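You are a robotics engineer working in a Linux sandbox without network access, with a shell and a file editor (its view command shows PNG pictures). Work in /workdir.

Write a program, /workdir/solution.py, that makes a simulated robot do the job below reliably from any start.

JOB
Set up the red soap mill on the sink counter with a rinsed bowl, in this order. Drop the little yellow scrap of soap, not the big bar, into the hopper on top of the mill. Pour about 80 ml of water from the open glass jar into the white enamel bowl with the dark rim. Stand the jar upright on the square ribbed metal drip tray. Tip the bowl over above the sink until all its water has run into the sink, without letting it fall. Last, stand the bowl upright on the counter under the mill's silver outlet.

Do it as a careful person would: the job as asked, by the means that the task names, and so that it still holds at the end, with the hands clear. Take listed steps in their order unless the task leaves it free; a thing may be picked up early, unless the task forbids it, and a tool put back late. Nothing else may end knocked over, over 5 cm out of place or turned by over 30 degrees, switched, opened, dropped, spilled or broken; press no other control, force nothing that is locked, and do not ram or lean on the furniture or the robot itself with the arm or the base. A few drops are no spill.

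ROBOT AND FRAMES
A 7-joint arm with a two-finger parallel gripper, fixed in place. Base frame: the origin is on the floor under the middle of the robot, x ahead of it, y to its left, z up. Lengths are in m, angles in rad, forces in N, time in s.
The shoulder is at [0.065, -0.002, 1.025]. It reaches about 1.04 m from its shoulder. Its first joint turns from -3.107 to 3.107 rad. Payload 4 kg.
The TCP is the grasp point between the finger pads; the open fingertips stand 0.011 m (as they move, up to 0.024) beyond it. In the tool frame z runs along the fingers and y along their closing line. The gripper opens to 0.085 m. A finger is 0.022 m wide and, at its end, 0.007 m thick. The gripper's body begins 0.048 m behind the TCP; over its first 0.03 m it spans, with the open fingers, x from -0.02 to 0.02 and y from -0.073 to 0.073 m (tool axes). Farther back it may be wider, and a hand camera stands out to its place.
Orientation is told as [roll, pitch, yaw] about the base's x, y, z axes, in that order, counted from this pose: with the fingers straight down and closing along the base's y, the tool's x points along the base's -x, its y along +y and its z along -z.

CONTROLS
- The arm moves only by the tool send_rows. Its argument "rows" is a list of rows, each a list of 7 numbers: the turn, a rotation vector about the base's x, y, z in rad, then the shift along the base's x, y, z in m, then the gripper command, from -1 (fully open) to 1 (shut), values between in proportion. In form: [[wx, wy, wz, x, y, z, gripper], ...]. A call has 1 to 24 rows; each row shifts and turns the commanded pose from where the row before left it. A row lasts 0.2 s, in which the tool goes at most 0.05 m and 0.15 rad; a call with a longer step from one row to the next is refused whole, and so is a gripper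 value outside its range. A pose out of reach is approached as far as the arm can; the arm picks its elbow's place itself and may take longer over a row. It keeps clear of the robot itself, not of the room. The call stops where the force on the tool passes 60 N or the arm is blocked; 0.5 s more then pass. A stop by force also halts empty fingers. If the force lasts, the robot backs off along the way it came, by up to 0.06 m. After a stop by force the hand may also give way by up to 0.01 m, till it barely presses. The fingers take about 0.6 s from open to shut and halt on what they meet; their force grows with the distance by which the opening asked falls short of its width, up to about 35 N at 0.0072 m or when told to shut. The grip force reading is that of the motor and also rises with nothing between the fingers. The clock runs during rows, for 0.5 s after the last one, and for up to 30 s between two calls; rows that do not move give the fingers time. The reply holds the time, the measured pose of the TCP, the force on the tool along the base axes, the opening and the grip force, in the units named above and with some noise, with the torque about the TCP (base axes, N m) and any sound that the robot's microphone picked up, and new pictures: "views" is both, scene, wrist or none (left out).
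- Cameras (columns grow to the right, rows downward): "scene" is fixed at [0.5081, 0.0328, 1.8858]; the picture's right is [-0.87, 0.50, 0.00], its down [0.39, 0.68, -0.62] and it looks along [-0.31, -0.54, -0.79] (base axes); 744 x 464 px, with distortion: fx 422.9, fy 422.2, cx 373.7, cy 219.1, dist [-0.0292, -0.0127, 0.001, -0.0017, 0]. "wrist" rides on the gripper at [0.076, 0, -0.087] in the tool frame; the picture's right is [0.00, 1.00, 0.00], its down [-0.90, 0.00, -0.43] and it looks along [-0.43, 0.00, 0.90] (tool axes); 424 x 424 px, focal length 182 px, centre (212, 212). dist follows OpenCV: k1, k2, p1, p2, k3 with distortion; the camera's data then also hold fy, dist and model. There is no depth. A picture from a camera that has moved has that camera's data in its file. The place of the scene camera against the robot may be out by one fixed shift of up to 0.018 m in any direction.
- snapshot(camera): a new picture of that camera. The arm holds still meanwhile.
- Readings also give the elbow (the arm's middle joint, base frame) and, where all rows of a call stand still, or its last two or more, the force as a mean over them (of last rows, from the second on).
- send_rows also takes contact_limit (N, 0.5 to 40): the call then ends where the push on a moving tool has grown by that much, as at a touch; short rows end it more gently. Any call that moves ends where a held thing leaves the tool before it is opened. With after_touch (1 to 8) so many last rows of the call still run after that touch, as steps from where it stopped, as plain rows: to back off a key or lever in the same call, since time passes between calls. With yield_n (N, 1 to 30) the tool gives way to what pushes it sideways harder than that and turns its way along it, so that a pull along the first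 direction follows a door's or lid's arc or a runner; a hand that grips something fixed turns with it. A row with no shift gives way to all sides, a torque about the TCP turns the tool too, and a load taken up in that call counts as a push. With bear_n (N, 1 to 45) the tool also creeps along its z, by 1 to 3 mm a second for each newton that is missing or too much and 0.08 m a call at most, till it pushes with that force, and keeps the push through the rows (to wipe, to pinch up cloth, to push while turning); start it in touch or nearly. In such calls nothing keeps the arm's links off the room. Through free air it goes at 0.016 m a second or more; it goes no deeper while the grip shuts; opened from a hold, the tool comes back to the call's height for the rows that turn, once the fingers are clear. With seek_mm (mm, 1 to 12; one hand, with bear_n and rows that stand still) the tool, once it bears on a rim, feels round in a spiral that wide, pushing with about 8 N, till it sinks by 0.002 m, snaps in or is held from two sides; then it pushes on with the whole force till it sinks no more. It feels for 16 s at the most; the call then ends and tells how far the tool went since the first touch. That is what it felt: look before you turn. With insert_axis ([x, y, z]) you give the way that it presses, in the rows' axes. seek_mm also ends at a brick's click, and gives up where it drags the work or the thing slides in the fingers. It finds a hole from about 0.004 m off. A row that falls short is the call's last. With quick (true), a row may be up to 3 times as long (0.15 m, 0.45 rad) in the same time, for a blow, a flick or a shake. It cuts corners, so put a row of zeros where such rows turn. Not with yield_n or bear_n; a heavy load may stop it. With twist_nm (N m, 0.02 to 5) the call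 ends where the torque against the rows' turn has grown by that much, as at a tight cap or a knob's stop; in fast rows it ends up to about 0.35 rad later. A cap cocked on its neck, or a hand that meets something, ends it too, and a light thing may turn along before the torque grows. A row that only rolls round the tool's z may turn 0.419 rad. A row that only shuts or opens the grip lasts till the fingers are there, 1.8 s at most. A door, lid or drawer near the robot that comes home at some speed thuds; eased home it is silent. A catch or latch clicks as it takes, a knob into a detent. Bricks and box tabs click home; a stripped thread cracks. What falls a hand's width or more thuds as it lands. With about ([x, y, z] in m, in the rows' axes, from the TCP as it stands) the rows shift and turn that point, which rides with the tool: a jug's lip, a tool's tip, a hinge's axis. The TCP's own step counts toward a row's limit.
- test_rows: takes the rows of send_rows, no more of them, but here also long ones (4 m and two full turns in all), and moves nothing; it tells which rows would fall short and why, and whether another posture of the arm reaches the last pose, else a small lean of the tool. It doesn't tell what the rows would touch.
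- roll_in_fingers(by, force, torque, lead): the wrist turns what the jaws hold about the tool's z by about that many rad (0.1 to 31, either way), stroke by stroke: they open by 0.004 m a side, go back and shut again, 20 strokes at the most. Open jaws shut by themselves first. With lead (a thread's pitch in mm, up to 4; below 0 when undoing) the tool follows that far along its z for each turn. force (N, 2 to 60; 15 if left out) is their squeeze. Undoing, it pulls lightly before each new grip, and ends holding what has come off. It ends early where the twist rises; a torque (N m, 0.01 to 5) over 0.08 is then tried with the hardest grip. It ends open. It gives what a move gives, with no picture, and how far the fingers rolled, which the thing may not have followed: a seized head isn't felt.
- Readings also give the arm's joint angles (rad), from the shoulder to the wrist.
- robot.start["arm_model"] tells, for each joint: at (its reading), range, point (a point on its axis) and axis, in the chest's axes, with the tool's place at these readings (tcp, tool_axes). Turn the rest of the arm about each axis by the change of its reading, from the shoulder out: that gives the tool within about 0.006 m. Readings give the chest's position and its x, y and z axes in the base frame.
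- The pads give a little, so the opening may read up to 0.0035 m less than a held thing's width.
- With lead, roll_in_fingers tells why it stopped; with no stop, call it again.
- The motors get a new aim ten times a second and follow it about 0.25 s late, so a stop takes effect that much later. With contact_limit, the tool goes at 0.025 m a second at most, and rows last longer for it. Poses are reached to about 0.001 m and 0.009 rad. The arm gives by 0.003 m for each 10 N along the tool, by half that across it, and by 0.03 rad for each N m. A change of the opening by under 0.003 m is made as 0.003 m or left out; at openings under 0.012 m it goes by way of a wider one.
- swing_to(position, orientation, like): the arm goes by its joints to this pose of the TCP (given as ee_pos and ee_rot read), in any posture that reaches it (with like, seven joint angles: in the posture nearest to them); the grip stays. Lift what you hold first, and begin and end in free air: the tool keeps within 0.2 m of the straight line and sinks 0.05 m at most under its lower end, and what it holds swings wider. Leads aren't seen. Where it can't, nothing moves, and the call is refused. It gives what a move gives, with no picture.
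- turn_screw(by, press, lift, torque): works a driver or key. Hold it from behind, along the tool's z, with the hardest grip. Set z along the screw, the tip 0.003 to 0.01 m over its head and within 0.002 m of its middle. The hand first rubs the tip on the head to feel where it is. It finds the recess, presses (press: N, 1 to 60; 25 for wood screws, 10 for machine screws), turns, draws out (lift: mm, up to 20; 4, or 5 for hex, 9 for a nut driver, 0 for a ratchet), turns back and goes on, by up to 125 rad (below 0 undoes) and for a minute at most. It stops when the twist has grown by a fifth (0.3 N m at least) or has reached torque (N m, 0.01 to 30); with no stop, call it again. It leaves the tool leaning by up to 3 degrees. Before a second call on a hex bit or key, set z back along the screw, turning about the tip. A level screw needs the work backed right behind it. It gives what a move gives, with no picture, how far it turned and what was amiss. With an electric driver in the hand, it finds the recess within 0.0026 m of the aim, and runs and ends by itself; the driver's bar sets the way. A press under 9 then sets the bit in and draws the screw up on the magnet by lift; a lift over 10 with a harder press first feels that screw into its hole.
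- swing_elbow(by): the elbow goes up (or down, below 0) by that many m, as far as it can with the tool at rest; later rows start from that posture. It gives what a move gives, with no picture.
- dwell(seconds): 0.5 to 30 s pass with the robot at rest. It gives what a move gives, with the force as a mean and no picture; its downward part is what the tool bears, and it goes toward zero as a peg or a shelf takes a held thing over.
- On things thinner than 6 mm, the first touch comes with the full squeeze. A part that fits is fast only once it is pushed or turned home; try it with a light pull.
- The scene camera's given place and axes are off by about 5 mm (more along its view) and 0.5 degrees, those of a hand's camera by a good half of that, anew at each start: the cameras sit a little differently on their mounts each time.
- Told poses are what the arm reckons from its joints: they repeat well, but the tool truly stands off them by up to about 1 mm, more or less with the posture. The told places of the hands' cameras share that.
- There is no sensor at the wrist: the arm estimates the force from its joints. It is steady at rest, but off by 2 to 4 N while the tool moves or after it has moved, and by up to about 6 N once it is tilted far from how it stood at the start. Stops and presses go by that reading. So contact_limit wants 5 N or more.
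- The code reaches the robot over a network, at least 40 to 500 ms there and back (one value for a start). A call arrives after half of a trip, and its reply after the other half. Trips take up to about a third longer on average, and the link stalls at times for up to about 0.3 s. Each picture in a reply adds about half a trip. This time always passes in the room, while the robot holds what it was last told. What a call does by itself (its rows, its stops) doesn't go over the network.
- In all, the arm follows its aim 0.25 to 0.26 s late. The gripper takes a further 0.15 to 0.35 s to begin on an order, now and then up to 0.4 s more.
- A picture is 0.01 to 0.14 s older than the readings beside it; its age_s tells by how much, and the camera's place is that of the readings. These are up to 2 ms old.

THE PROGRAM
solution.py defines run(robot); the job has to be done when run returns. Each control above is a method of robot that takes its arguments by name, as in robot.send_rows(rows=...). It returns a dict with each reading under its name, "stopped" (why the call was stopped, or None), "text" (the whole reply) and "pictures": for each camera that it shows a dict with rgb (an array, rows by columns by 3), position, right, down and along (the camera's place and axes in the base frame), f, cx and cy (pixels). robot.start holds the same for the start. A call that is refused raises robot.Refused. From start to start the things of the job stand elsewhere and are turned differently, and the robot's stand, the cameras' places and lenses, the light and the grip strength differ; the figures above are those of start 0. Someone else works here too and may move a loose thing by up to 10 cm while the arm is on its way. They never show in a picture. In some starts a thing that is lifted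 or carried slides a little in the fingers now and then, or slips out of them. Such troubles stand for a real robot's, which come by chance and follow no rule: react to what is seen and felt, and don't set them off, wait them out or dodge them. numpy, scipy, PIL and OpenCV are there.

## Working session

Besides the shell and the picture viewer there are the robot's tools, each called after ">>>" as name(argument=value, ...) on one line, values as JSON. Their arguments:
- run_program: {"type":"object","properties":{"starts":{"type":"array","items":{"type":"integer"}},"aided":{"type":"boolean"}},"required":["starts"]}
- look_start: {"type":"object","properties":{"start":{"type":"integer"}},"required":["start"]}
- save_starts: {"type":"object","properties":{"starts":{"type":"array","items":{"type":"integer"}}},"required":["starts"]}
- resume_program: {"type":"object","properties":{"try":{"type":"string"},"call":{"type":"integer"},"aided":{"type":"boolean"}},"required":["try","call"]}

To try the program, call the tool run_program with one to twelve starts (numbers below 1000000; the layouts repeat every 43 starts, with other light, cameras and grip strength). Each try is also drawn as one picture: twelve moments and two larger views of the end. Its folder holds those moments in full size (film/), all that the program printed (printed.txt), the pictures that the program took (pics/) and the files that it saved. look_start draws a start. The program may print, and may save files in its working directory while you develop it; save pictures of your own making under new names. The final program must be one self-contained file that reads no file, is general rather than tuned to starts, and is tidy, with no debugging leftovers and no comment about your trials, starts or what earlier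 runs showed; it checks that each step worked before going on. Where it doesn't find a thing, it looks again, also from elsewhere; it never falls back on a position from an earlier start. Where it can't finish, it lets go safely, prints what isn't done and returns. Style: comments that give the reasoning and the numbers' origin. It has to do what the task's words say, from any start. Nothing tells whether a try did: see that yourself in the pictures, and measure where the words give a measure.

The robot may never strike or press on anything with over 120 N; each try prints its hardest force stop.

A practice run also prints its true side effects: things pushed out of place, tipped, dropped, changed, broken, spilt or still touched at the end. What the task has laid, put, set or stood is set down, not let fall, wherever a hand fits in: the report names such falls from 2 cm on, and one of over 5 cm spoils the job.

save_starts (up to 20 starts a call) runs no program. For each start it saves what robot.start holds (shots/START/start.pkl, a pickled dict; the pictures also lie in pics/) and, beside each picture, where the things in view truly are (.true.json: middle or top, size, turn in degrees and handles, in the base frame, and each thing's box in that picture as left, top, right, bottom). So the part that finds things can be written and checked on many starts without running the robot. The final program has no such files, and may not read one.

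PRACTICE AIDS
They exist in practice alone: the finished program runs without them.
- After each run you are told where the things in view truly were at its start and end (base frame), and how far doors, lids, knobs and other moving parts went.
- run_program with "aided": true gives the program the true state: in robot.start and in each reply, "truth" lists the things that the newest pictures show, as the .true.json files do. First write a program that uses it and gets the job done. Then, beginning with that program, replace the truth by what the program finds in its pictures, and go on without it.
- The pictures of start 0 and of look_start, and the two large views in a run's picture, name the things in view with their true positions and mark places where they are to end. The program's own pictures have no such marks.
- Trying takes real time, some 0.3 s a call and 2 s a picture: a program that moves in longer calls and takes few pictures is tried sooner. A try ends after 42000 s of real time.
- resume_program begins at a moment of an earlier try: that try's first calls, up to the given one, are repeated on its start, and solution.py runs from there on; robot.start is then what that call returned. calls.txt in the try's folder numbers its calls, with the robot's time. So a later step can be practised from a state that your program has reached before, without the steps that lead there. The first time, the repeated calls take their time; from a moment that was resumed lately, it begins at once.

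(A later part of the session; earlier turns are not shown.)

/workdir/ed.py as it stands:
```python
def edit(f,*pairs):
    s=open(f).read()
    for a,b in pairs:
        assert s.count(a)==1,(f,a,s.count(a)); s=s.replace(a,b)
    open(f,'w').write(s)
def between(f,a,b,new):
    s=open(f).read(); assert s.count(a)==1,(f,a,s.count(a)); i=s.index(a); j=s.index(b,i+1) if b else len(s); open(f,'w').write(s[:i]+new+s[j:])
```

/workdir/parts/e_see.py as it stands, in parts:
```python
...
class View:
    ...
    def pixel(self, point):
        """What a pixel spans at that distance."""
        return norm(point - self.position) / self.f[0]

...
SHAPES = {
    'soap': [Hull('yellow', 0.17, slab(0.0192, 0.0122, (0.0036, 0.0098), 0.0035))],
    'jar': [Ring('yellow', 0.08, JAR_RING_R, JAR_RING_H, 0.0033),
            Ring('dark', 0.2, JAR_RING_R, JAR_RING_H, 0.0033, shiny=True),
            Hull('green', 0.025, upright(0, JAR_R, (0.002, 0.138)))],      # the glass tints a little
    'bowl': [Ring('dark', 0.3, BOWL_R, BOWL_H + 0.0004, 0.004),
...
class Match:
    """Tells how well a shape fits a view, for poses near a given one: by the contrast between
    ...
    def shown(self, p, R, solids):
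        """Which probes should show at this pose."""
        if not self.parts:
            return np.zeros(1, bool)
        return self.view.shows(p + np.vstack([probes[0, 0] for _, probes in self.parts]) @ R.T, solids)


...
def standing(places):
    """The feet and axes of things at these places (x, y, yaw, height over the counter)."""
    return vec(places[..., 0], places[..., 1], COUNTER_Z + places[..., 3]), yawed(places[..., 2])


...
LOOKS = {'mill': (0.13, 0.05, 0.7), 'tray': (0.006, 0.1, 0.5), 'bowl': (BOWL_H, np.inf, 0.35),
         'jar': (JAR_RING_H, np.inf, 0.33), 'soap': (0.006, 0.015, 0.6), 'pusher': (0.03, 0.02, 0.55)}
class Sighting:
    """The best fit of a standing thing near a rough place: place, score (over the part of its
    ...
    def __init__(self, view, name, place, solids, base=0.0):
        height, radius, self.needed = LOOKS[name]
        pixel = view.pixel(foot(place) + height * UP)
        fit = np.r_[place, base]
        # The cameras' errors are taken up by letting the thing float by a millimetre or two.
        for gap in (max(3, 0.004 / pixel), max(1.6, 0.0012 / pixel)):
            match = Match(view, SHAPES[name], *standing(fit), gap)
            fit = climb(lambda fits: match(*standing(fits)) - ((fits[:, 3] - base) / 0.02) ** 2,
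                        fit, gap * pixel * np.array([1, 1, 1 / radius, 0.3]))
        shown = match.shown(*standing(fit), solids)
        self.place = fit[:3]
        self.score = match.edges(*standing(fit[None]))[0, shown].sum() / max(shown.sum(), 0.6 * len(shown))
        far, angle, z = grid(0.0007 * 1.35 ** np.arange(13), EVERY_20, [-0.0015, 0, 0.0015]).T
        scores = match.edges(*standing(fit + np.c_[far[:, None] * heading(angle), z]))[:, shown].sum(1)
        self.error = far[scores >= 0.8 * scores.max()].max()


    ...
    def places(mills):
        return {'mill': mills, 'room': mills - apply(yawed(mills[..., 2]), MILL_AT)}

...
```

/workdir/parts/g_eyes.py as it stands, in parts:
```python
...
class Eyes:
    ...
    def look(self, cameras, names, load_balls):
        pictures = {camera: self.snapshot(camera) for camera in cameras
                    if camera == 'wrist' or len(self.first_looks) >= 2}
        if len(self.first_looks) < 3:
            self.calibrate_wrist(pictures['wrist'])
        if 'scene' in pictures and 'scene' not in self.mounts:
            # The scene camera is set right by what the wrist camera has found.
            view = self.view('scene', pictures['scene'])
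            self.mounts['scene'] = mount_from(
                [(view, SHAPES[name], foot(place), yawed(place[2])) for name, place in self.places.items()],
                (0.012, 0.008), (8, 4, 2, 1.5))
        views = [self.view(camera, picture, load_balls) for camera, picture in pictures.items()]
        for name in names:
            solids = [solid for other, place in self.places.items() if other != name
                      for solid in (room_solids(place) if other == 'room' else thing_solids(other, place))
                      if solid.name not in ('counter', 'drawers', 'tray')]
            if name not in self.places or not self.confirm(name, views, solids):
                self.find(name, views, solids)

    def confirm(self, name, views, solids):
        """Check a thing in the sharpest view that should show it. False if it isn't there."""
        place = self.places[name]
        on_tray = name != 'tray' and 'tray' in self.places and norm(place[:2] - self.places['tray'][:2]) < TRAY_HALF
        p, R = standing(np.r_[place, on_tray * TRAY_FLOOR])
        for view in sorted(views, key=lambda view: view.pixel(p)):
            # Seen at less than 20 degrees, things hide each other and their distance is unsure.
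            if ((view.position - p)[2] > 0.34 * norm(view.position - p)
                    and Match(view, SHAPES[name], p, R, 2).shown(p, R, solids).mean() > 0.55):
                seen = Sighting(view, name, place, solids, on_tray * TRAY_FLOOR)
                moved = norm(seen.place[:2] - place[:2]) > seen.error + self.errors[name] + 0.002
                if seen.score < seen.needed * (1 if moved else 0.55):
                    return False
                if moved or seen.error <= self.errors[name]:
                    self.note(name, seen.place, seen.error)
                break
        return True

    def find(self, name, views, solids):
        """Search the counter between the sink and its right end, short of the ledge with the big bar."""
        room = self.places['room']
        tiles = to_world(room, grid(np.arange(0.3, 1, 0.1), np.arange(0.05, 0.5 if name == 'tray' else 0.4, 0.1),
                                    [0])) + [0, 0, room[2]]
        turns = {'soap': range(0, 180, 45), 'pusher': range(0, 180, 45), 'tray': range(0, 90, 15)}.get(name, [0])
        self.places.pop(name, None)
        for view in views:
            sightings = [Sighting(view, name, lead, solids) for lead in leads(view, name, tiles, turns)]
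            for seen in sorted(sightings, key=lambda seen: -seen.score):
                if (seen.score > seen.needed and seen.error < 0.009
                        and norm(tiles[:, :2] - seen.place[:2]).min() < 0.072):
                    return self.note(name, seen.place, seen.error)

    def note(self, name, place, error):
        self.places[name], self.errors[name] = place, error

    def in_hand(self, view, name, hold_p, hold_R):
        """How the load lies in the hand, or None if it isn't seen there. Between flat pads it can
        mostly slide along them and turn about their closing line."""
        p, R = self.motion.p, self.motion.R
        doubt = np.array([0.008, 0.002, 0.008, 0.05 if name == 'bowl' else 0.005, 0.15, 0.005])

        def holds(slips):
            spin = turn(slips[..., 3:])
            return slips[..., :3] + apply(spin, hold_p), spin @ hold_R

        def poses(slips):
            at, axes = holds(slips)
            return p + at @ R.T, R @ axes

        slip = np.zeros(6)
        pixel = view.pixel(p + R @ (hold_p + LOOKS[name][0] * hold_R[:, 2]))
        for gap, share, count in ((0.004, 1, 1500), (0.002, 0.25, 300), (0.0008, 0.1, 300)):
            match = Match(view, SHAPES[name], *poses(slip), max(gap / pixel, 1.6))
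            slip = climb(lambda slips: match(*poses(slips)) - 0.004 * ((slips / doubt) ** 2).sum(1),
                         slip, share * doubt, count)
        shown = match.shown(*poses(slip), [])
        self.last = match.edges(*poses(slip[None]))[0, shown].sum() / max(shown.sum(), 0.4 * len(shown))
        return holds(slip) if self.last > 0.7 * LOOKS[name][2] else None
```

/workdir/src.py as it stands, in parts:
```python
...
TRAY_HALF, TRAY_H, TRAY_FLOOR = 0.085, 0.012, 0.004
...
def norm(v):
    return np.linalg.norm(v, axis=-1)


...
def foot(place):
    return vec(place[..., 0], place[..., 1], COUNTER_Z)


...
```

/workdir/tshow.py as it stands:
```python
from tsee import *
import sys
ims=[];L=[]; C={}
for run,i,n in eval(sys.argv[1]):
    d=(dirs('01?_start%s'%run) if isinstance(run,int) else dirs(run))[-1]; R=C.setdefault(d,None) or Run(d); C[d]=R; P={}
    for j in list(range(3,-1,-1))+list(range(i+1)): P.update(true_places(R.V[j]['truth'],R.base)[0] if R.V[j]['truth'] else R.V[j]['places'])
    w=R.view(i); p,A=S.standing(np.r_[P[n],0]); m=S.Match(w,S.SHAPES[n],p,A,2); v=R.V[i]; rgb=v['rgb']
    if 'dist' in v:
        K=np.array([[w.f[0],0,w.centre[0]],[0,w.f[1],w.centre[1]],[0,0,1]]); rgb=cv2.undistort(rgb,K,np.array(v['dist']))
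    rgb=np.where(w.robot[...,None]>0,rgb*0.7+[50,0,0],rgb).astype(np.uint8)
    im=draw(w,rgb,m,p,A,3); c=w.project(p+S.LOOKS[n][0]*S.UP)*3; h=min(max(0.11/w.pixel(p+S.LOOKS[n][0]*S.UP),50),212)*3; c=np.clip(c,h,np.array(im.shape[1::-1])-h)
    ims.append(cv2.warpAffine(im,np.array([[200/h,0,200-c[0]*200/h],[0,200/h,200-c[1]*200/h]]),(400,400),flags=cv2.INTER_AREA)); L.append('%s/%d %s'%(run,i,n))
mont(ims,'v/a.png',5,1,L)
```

```bash
cd /workdir && export OMP_NUM_THREADS=1 OPENBLAS_NUM_THREADS=1 && python3 - <<'E'
from ed import *
edit('parts/e_see.py',("far[scores >= 0.8 * scores.max()].max()","far[scores >= scores.max() - 0.2 * abs(scores.max())].max()"))
between('parts/g_eyes.py',"            if name not in self.places or not self.confirm(","    def find(self",'''            if name not in self.places:
                self.find(name, views, solids)
                continue
            view = self.check(name, views, solids)
            # From afar the glass may be too faint to see: that alone doesn't mean that it has gone.
            if view and not self.find(name, views, solids) and (
                    name != 'jar' or view.pixel(foot(self.places[name])) < 0.0018):
                del self.places[name]

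    def check(self, name, views, solids):
        """Check a thing in the sharpest view that should show it; return that view if it doesn't."""
        place = self.places[name]
        on_tray = name != 'tray' and 'tray' in self.places and norm(place[:2] - self.places['tray'][:2]) < TRAY_HALF
        p, R = standing(np.r_[place, on_tray * TRAY_FLOOR])
        for view in sorted(views, key=lambda view: view.pixel(p)):
            # Seen at less than 20 degrees, things hide each other and their distance is unsure.
            if ((view.position - p)[2] > 0.34 * norm(view.position - p)
                    and Match(view, SHAPES[name], p, R, 2).shown(p, R, solids).mean() > 0.55):
                seen = Sighting(view, name, place, solids, on_tray * TRAY_FLOOR)
                moved = norm(seen.place[:2] - place[:2]) > seen.error + self.errors[name] + 0.002
                if seen.score < seen.needed * (1 if moved else 0.55):
                    return view
                if moved or seen.error <= self.errors[name]:
                    self.note(name, seen.place, seen.error)
                break
        return None

''')
edit('parts/g_eyes.py',("        self.places.pop(name, None)\n",""),
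("                    return self.note(name, seen.place, seen.error)\n","                    self.note(name, seen.place, seen.error)\n                    return True\n        return False\n"),
("match(*poses(slips)) - 0.004 * ((slips / doubt) ** 2).sum(1),","match(*poses(slips)) - 0.03 * np.log1p(norm(4 * slips / doubt) ** 2),"),
("self.last > 0.7 * LOOKS[name][2]","self.last > LOOKS[name][2]"))
E
python3 build.py dev_aided.py dev_log.py; time python3 treplay.py 009,010,011
```

```text
009_start0 9s bowl 3.3 jar 1.4 tray 5.9 pusher 3.0 soap 3.3 mill 0.7 syaw 0.2 | soap s0.72 2.3mm 0.2d jar s0.51 2.3mm 0.6d bowl s0.69 2.9mm 2.2d | 
010_start1 11s bowl 1.2 jar 1.4 tray 2.1 pusher 1.3 soap 2.5 mill 0.5 syaw 0.3 | soap s0.82 2.2mm 0.6d jar s0.40 9.9mm 6.9d bowl s0.68 1.1mm 1.7d | 6 soap missing; 7 soap NOT IN HAND 0.47
010_start12 14s bowl 1.2 jar 1.0 tray 2.9 pusher 0.2 soap 1.9 mill 1.0 syaw 0.2 | soap s0.83 1.0mm 0.4d jar s0.49 2.0mm 0.5d bowl s0.70 1.3mm 2.7d | 
010_start3 13s jar 2.2 tray 3.9 pusher 0.9 soap 2.4 mill 0.6 bowl 1.4 syaw 0.4 | soap s0.79 1.6mm 0.4d jar s0.44 1.4mm 0.8d bowl s0.64 1.6mm 1.7d | 2 bowl missing; 6 soap moved 82 err 2; 7 soap NOT IN HAND 0.02
010_start38 20s bowl 3.0 jar 1.6 pusher 2.2 soap 0.9 mill 0.9 syaw 0.6 tray 1.1 | jar s0.36 1.7mm 0.8d soap s0.77 1.4mm 0.8d bowl s0.55 2.0mm 2.4d | 2 tray missing; 4 tray missing; 6 tray missing; 9 tray missing; 11 tray missing; 13 tray missing; 15 tray missing; 18 tray missing; 21 tray missing; 23 tray missing; 26 tray missing; 36 tray missing
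011_start10 11s bowl 1.5 jar 1.6 tray 2.9 pusher 2.5 soap 2.8 mill 2.0 syaw 0.6 | soap s0.73 0.8mm 0.7d jar s0.45 2.4mm 0.8d bowl s0.64 2.0mm 1.5d | 
011_start11 11s bowl 1.6 jar 1.0 tray 17.0 pusher 1.2 soap 1.3 mill 0.5 syaw 0.0 | soap s0.64 1.9mm 0.8d jar s0.42 1.6mm 1.1d bowl s0.59 2.3mm 1.4d | 14 tray moved 16 err 16; 21 tray moved 16 err 1
011_start13 11s bowl 2.4 jar 1.0 tray 3.0 pusher 2.9 soap 1.2 mill 2.6 syaw 0.6 | soap s0.77 1.9mm 1.3d jar s0.43 2.0mm 1.4d bowl s0.65 2.5mm 1.6d | 7 soap moved 52 err 1
011_start14 10s bowl 4.6 jar 2.2 tray 1.2 pusher 2.8 soap 5.3 mill 1.3 syaw 0.3 | soap s0.78 1.7mm 0.9d jar s0.38 1.4mm 0.7d bowl s0.66 1.8mm 1.7d | 34 bowl moved 5 err 1
011_start2 13s bowl 2.3 jar 1.2 pusher 2.8 soap 2.8 mill 1.4 tray 2.2 syaw 0.6 | soap s0.72 1.4mm 0.5d jar s0.37 3.3mm 0.9d bowl s0.62 1.5mm 1.6d | 2 tray missing
011_start23 13s bowl 2.4 jar 1.5 tray 3.8 pusher 2.3 soap 2.7 mill 0.5 syaw 1.0 | soap s0.77 1.3mm 0.3d jar s0.39 1.4mm 1.0d bowl s0.68 2.3mm 1.7d | 7 soap missing; 20 tray moved 5 err 3
011_start4 11s bowl 1.0 jar 0.6 tray 2.3 pusher 2.0 soap 2.0 mill 0.7 syaw 0.1 | soap s0.80 1.4mm 0.4d jar s0.44 1.4mm 0.6d bowl s0.66 1.8mm 2.5d | 
011_start6 12s bowl 3.7 jar 3.2 tray 2.9 pusher 1.6 soap 1.8 mill 0.4 syaw 0.5 | soap s0.72 2.0mm 0.4d jar s0.46 1.8mm 1.4d bowl s0.78 1.6mm 0.7d | 19 jar NOT IN HAND 0.25; 20 jar NOT IN HAND 0.28
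011_start7 15s bowl 1.3 jar 1.3 tray 2.5 pusher 1.6 soap 1.5 mill 0.9 syaw 0.1 | soap s0.79 1.8mm 0.6d jar s0.44 1.6mm 0.8d bowl s0.66 2.0mm 2.0d | 
011_start8 12s bowl 1.9 jar 2.3 tray 1.5 pusher 2.3 soap 1.6 mill 1.0 syaw 0.2 | soap s0.85 1.1mm 1.0d jar s0.53 0.9mm 0.6d bowl s0.65 1.9mm 2.3d | 
real	2m3.942s
user	3m56.301s
sys	0m4.761s
```

```bash
cd /workdir && export OMP_NUM_THREADS=1 OPENBLAS_NUM_THREADS=1 && python3 tshow.py "[(38,0,'tray'),(38,2,'tray'),(38,3,'tray'),(2,0,'tray'),(2,2,'tray'),(11,14,'tray'),(11,15,'tray'),(23,20,'tray'),('009_start0',0,'tray'),('009_start0',2,'tray')]"
```

```text
(no output)
```

View /workdir/v/a.png

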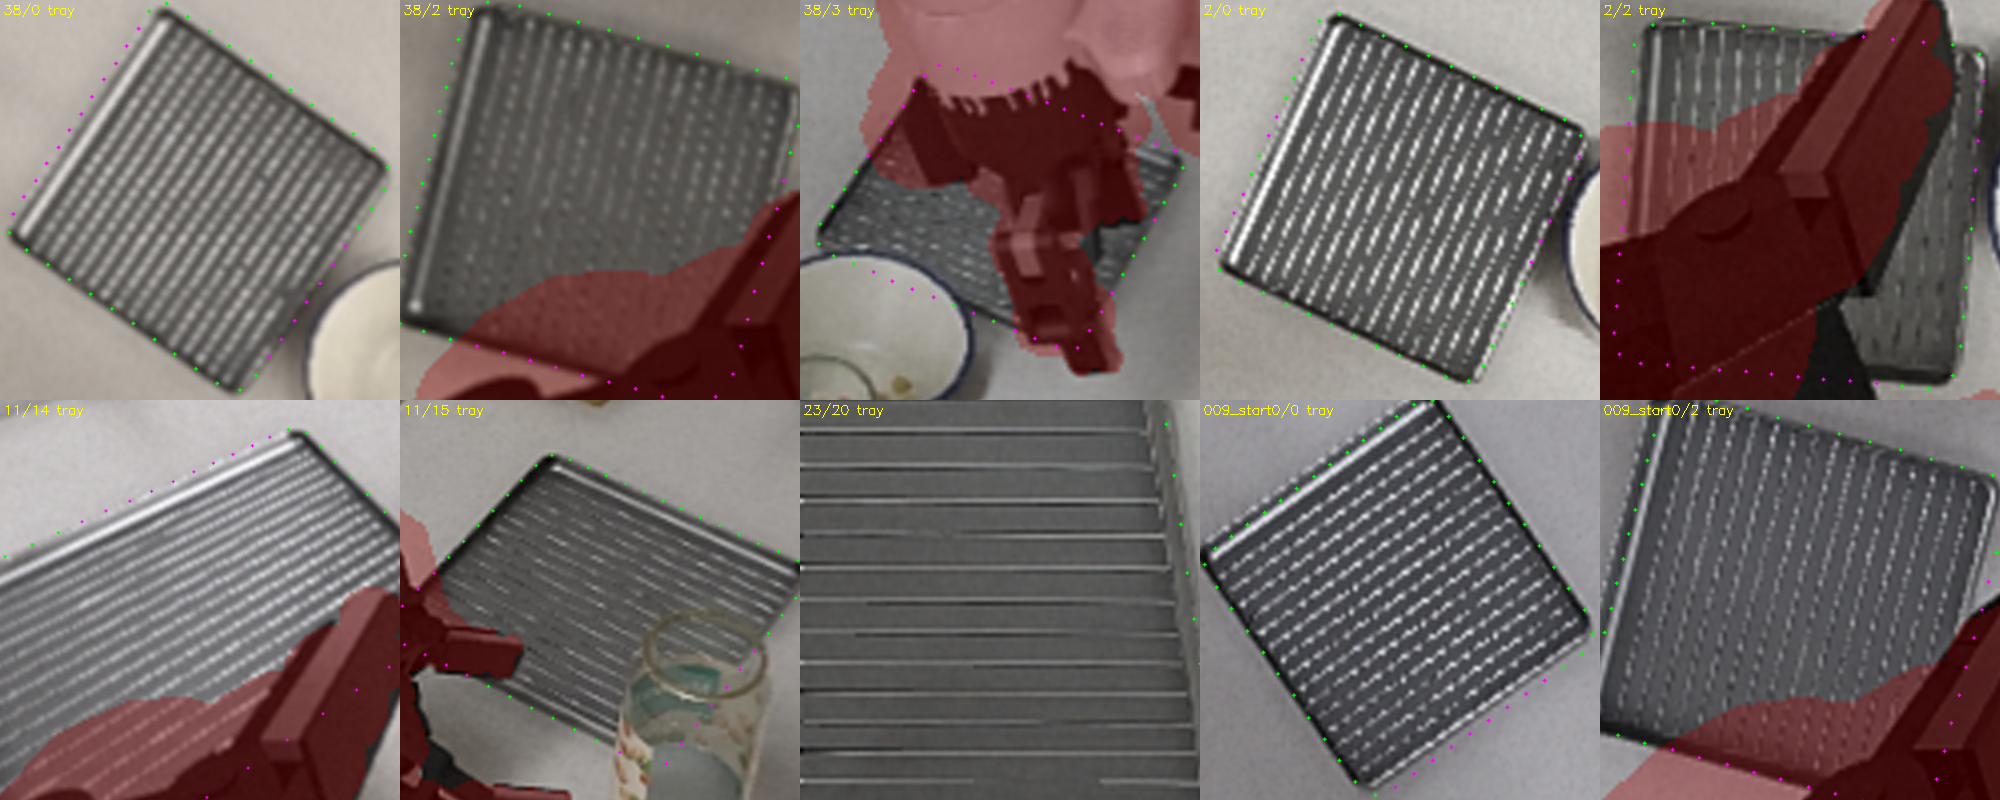

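```bash
cd /workdir && ls && wc -l parts/*.py && cat parts/a_head.py && cat parts/h_job.py
```

```text
__pycache__
build.py
cal.py
calib.py
dev_aided.py
dev_log.py
ed.py
fing.py
fing2.py
fing3.py
fitshape.py
jcrop.py
jfeat.py
kin0.py
lay.py
lib.py
mock.py
mont.py
parts
pics
plot_lay.py
pv.py
rect.py
ringcal.pkl
rows.pkl
runs
shots
show_truth.py
solution.py
src.py
start0
tmask.py
tmount.py
tmp.py
tplan.py
trep.py
treplay.py
troom.py
tsearch.py
tsee.py
tshow.py
v
wat.py
wcrop.py
  120 parts/a_head.py
  255 parts/b_model.py
  211 parts/c_plan.py
  303 parts/d_steps.py
  307 parts/e_see.py
   78 parts/f_motion.py
  132 parts/g_eyes.py
  271 parts/h_job.py
 1677 total
"""Set up the soap mill with a rinsed bowl.

The steps: soap scrap into the hopper, about 80 ml from the jar into the bowl, jar onto the drip
tray, bowl emptied over the sink, bowl under the mill's outlet.

Things are found by matching their known shapes against the pictures. Every move is first played
through on a model of the arm among the things found, for many ways of gripping and carrying at
once, and the way with the most room is taken. All poses are in the base frame, in m and rad.
"""
import itertools

import cv2
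import numpy as np
from scipy.ndimage import map_coordinates
from scipy.optimize import brentq, minimize
from scipy.spatial.transform import Rotation, Slerp

# Sizes of the things, measured in calibrated close-up pictures. Heights count from a thing's foot.
COUNTER_Z = 0.91
SOAP_SIZE = np.array([0.040, 0.026, 0.012])
JAR_R, JAR_H = 0.032, 0.173
JAR_RING_R, JAR_RING_H = 0.0252, 0.16       # the tan thread ring under the mouth
JAR_LIP_R = 0.026
BOWL_R, BOWL_H, BOWL_FOOT_R = 0.060, 0.060, 0.042   # BOWL_R, BOWL_H: middle of the dark rim
BOWL_FLARE = np.radians(17)                 # the wall's lean
TRAY_HALF, TRAY_H, TRAY_FLOOR = 0.085, 0.012, 0.004
HOPPER_HALF = np.array([0.029, 0.022])      # the opening; its long side lies along the drum
HOPPER_Z = 1.128
OUTLET_X = -0.088                           # just before the outlet's mouth, from the hopper
MILL_AT = np.array([0.72, 0.15, 0])         # the hopper in the room's frame (see room_solids)

# The hand (from the robot's description).
OPEN = 0.085
TOOL_DOWN = np.diag([-1.0, 1.0, -1.0])      # the tool's axes at orientation [0, 0, 0]
CAMERA_AT = np.array([0.076, 0.0, -0.087])
CAMERA_DIP = np.arcsin(0.43)                # it looks this much toward the fingers

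UP = np.array([0.0, 0.0, 1.0])


class Failed(Exception):
    """A step can't be done."""


# ---------------------------------------------------------------------------------- geometry
# All of these work on single values and on arrays of them.

def vec(x, y, z):
    return np.stack(np.broadcast_arrays(x, y, z), -1).astype(float)


def norm(v):
    return np.linalg.norm(v, axis=-1)


def heading(angle):
    return vec(np.cos(angle), np.sin(angle), 0)


def bearing(v):
    return np.arctan2(v[..., 1], v[..., 0])


def wrap(angle):
    return (angle + np.pi) % (2 * np.pi) - np.pi


def turn(rotvec):
    rotvec = np.asarray(rotvec, float)
    return Rotation.from_rotvec(rotvec.reshape(-1, 3)).as_matrix().reshape(rotvec.shape + (3,))


def yawed(angle):
    return turn(vec(0, 0, angle))


def inverse(R):
    return np.swapaxes(R, -1, -2)


def apply(R, v):
    return (R @ np.asarray(v, float)[..., None])[..., 0]


def turn_between(R0, R1):
    return Rotation.from_matrix(R1 @ inverse(R0)).as_rotvec()


def pointing(azimuth, pitch):
    """Tool axes for fingers that point along azimuth, pitch below the level, camera on top."""
    return yawed(azimuth) @ turn(vec(0, np.pi / 2 + pitch, 0)) @ yawed(np.pi)


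def circle(radius, z, count):
    return radius * heading(np.linspace(0, 2 * np.pi, count, endpoint=False)) + z * UP


def grid(*axes):
    return np.stack(np.meshgrid(*axes, indexing='ij'), -1).reshape(-1, len(axes))


def to_world(place, points):
    """Points of a thing that stands at place = (x, y, yaw); their z stays as it is."""
    return np.asarray(points, float) @ inverse(yawed(place[2])) + vec(place[0], place[1], 0)


def to_local(place, points):
    return (np.asarray(points, float) - vec(place[0], place[1], 0)) @ yawed(place[2])


def foot(place):
    return vec(place[..., 0], place[..., 1], COUNTER_Z)


def fingertip(width):
    """How far the tips stand beyond the TCP. The fingers swing on 57 mm links: 11 mm when open,
    24 mm when shut."""
    return np.sqrt(0.057 ** 2 - (width / 2 - 0.0053) ** 2) - 0.0321


# ---------------------------------------------------------------------------------- the job

THINGS = ('bowl', 'jar', 'tray', 'pusher', 'soap')
MOVED = 0.005       # a thing found this far from where a plan had it calls for a new plan


class Job:
    """The steps. Each can be begun again after a failure, whatever the hand then holds."""

    def __init__(self, robot):
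        self.motion = Motion(robot)
        self.arm = self.motion.arm
        self.eyes = Eyes(robot, self.motion)
        self.places = self.eyes.places
        self.wanted = list(THINGS)      # what stands on the counter and has to be kept track of
        self.held = self.hold_p = self.hold_R = self.held_width = None
        self.first_ml = None

    # ------------------------------------------------------------------------------ looking

    def look(self, cameras=('wrist', 'scene')):
        """Look from where the arm stands. Tells whether anything has moved or gone."""
        before = dict(self.places)
        self.eyes.look(cameras, [name for name in self.wanted if name != self.held],
                       self.held, self.hold_p, self.hold_R)
        return any(name not in self.places or name not in before
                   or norm(self.places[name][:2] - before[name][:2]) > MOVED
                   for name in {*before, *self.places})

    def missing(self):
        return [name for name in self.wanted if name not in self.places and name != self.held]

    def survey(self, least=0):
        """Look over the counter from one place after another till everything is found."""
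        earlier = []
        for x, y in [(0.5, 0.2), (0.7, 0.2), (0.62, 0.1), (0.4, 0.25), (0.65, 0.3), (0.8, 0.12),
                     (0.55, 0.15), (0.45, 0.1)]:
            if len(earlier) >= least and not self.missing():
                return
            places = dict(self.places)
            if 'jar' in self.missing():
                places['unseen'] = places['room']
            ways = lookouts(self.arm, places, to_world(places['room'], [x, y, COUNTER_Z + 0.03]), earlier)
            earlier.append(self.swing(ways, Space(self.arm, places, self.motion.width), 0.25).camera[0])
            self.look()
        if self.missing() == ['pusher']:    # only something to keep clear of
            self.wanted.remove('pusher')
        if self.missing():
            raise Failed("I can't find the " + ' or the '.join(self.missing()))

    def check_hold(self):
        """See that the load is still in the fingers, and how it lies there now."""
        hold = self.eyes.in_hand(self.held, self.hold_p, self.hold_R)
        if hold is None or self.motion.width < self.held_width - 0.004:
            name, self.held = self.held, None
            raise Failed(f'the {name} is not in the fingers')
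        self.hold_p, self.hold_R = hold

    # ------------------------------------------------------------------------------ handling

    def here(self):
        """The present state as a way to plan on from."""
        return Ways.one(q=self.motion.q, p=self.motion.p, R=self.motion.R, hold_p=self.hold_p,
                        hold_R=self.hold_R).begin_route()

    def swing(self, ways, space, haste=0.1):
        """Go to the start of the best of these ways that can be got to, and return that way."""
        ways.cost = ways.cost + haste * np.abs(ways.first_q - self.motion.q).max(1)
        ways = ways.best(6, each=np.round(ways.first_q / 0.3))
        for i in range(len(ways)):
            if self.motion.swing(space, ways.first_q[i], (self.hold_p, self.hold_R)):
                return ways[[i]]
        raise Failed('there is no clear way for the arm')

    def take(self, name, plan):
        """Have this thing in hand, by a grip that suits plan; make room first if there is none."""
        if self.held == name:
            return
        self.survey()
        try:
            ways = plan(self.arm, self.places)
        except Failed:
            other, spot, moving = clearing(self.arm, self.places, plan,
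                                           [n for n in ('jar', 'bowl') if n in self.places])
            self.pick(other, moving, moving(self.arm, self.places))
            self.set_down(lambda here: spot_stands(here, self.arm, self.places, other, spot))
            self.survey()
            ways = plan(self.arm, self.places)
        self.pick(name, plan, ways)

    def approach(self, p, R):
        """In to a grip by short steps, with a look after each. Tells whether the fingers got there
        with all things still in place; if not, they have been drawn back."""
        start = self.motion.p
        for goal in np.linspace(start, p, int(norm(p - start) / 0.03) + 2)[1:]:
            stopped = self.motion.glide(goal, R, contact_limit=12)
            if self.look(['wrist']) or (stopped and norm(self.motion.p - p) > 0.004):
                self.motion.go(start, R, speed=0.08)
                self.look()
                return False
        return True

    def pick(self, name, plan, ways):
        for _ in range(4):
            planned = self.places[name]
            self.motion.open_to(ways.opening[0])
            way = self.swing(ways, Space(self.arm, self.places, ways.opening[0]))
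            if not self.look():
                # The close look is the better one: move the route along with the thing.
                ps = to_world(self.places[name], to_local(planned, way.pick_p[0]))
                Rs = yawed(self.places[name][2] - planned[2]) @ way.pick_R[0]
                self.motion.follow(ps[:1], Rs[:1])
                if self.approach(ps[1], Rs[1]):
                    break
            self.survey()
            ways = plan(self.arm, self.places)
        else:
            raise Failed(f"the fingers don't get round the {name}")
        self.motion.open_to(way.size[0] - 0.01)     # 7 mm short gives the full squeeze
        self.held, self.hold_p, self.hold_R = name, way.hold_p[0], way.hold_R[0]
        self.held_width = way.size[0] - 0.002
        del self.places[name]
        self.motion.follow(ps[2:], Rs[2:], speed=0.08)
        self.check_hold()

    def carry(self, plan):
        """Carry the load along the best of plan's ways, and again if things have moved meanwhile."""
        for _ in range(4):
            way, ps, Rs = plan(self.here())
            self.motion.follow(ps, Rs)
            before = self.here().load_pose()
            self.check_hold()
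            after = self.here().load_pose()
            slid = norm(after[0] - before[0])[0] > MOVED or norm(turn_between(before[1], after[1]))[0] > 0.06
            if not self.look() and not slid:
                way.hold_p, way.hold_R = self.hold_p[None], self.hold_R[None]
                return way
            if self.missing():
                raise Failed('I have lost sight of the ' + self.missing()[0])
        raise Failed("things don't stay in place")

    def set_down(self, plan):
        """Stand the load where plan says, let go, draw back, and see that it stands there."""
        def to_above(here):
            way = plan(here).best(1)
            return way, way.route_p[0, :-2], way.route_R[0, :-2]

        way, name = self.carry(to_above), self.held
        (p,), (R,) = way.tool_for(way.spot, yawed(way.facing))
        if self.motion.glide(p + 0.006 * UP, R, speed=0.03, contact_limit=8) is None:
            self.motion.glide(p - 0.001 * UP, R, speed=0.008, contact_limit=6)
        if self.motion.p[2] > p[2] + 0.008:
            self.motion.go(p + LIFT * UP, R)
            raise Failed(f'the {name} met something on the way down')
        self.motion.open_to(RELEASE_WIDTH[name])
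        self.held, self.places[name] = None, way.spot[0] * [1, 1, 0]
        self.motion.go(stand_off(self.motion.p, R), R, speed=0.08)
        self.look()
        self.survey()

    def recover(self):
        """After a failure: put down what is held, get clear, and look again."""
        if self.held:
            try:
                self.check_hold()
            except Failed:
                pass
        if self.held in ('jar', 'bowl'):
            spot = next(free_spots(self.arm, self.places, self.held, 1, self.motion.p))
            self.set_down(lambda here: spot_stands(here, self.arm, self.places, self.held, spot))
        elif not self.held:
            self.motion.open_to(OPEN if self.motion.width > 0.04 else 0.04)
            self.motion.glide(stand_off(self.motion.p, self.motion.R), self.motion.R, contact_limit=12)
            self.look()
            self.survey()

    # ------------------------------------------------------------------------------ the steps

    def find_things(self):
        self.eyes.find_room()
        self.survey(least=2)

    def drop_soap(self):
        self.take('soap', soap_grips)
        for _ in range(4):
            ways = soap_drops(self.here(), self.arm, self.places, self.motion.width)
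            away = np.abs(ways.first_q - self.motion.q).max(1)
            ways.cost = ways.cost + np.minimum(3 * away, 1)
            if away[np.argmin(ways.cost)] < 0.1:
                break
            self.swing(ways, Space(self.arm, self.places, self.motion.width, load='soap'))
            self.check_hold()
            self.look()
        else:
            raise Failed("the scrap doesn't stay put in the fingers")
        way = ways.best(1)
        self.motion.follow(way.route_p[0], way.route_R[0], contact_limit=10)
        self.motion.open_to(self.motion.width + 0.02)
        self.held = None
        self.motion.go(way.route_p[0, 0], way.route_R[0, 0])
        if not self.eyes.soap_in_hopper():
            raise Failed("the scrap isn't in the hopper")
        self.wanted.remove('soap')

    def pour(self):
        def to_bowl(here):
            ways = pours(here, self.arm, self.places, 72).best(10)
            ways.index = np.arange(len(ways))
            way = ways[tray_stands(ways, self.arm, self.places, 100).best(1).index]
            return way, way.route_p[0], way.route_R[0]

        self.take('jar', jar_ways)
        way = self.carry(to_bowl)
        self.pour_out(way)

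    def tilt(self, pose_at, tilts, seconds, spin):
        """Through these tilts, hold the last, and come back."""
        ps, Rs = (np.concatenate(a) for a in zip(*map(pose_at, tilts)))
        self.motion.follow(ps[:1], Rs[:1])
        self.motion.go(ps[1:], Rs[1:], spin=spin)
        self.motion.wait(seconds)
        self.motion.go(ps[-2::-1], Rs[-2::-1])
        self.check_hold()

    def stand_jar(self):
        self.take('jar', lambda arm, places: tray_stands(
            varied(jar_grips(arm, places, MOVING_GRIPS), 30), arm, places, 200))
        self.set_down(lambda here: tray_stands(here, self.arm, self.places, 150))
        if np.abs(to_local(self.places['tray'], foot(self.places['jar']))[:2]).max() > 0.042:
            raise Failed("the jar isn't wholly on the tray")

    def tip_bowl(self):
        def to_sink(here):
            ways = tips(here, self.arm, self.places, 100).best(15)
            ways.index = np.arange(len(ways))
            way = ways[outlet_stands(ways, self.arm, self.places, 120).best(1).index]
            return way, way.route_p[0], way.route_R[0]

        self.take('bowl', bowl_ways)
        way = self.carry(to_sink)
        self.tilt(lambda tilt: tip_pose(way, self.places['room'], tilt), TIP_TILTS, 3, 0.4)

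    def stand_bowl(self):
        self.take('bowl', lambda arm, places: outlet_stands(
            varied(bowl_grips(arm, places), 50), arm, places, 200))
        self.set_down(lambda here: outlet_stands(here, self.arm, self.places, 24))
        if norm(foot(self.places['bowl']) - outlet_spot(self.places)) > 0.015:
            raise Failed("the bowl isn't under the outlet")


def run(robot):
    job = Job(robot)
    steps = [('finding the things', job.find_things),
             ('the soap scrap into the hopper', job.drop_soap),
             ('80 ml into the bowl', job.pour),
             ('the jar onto the tray', job.stand_jar),
             ('the bowl emptied over the sink', job.tip_bowl),
             ('the bowl under the outlet', job.stand_bowl)]
    for number, (title, step) in enumerate(steps):
        for attempt in range(5):
            try:
                if attempt:
                    job.recover()
                step()
                break
            except Failed as why:
                print(f'{title}: {why}')
        else:
            print('Not done:', '; '.join(title for title, _ in steps[number:]))
            return
    print('All steps are done.')
```

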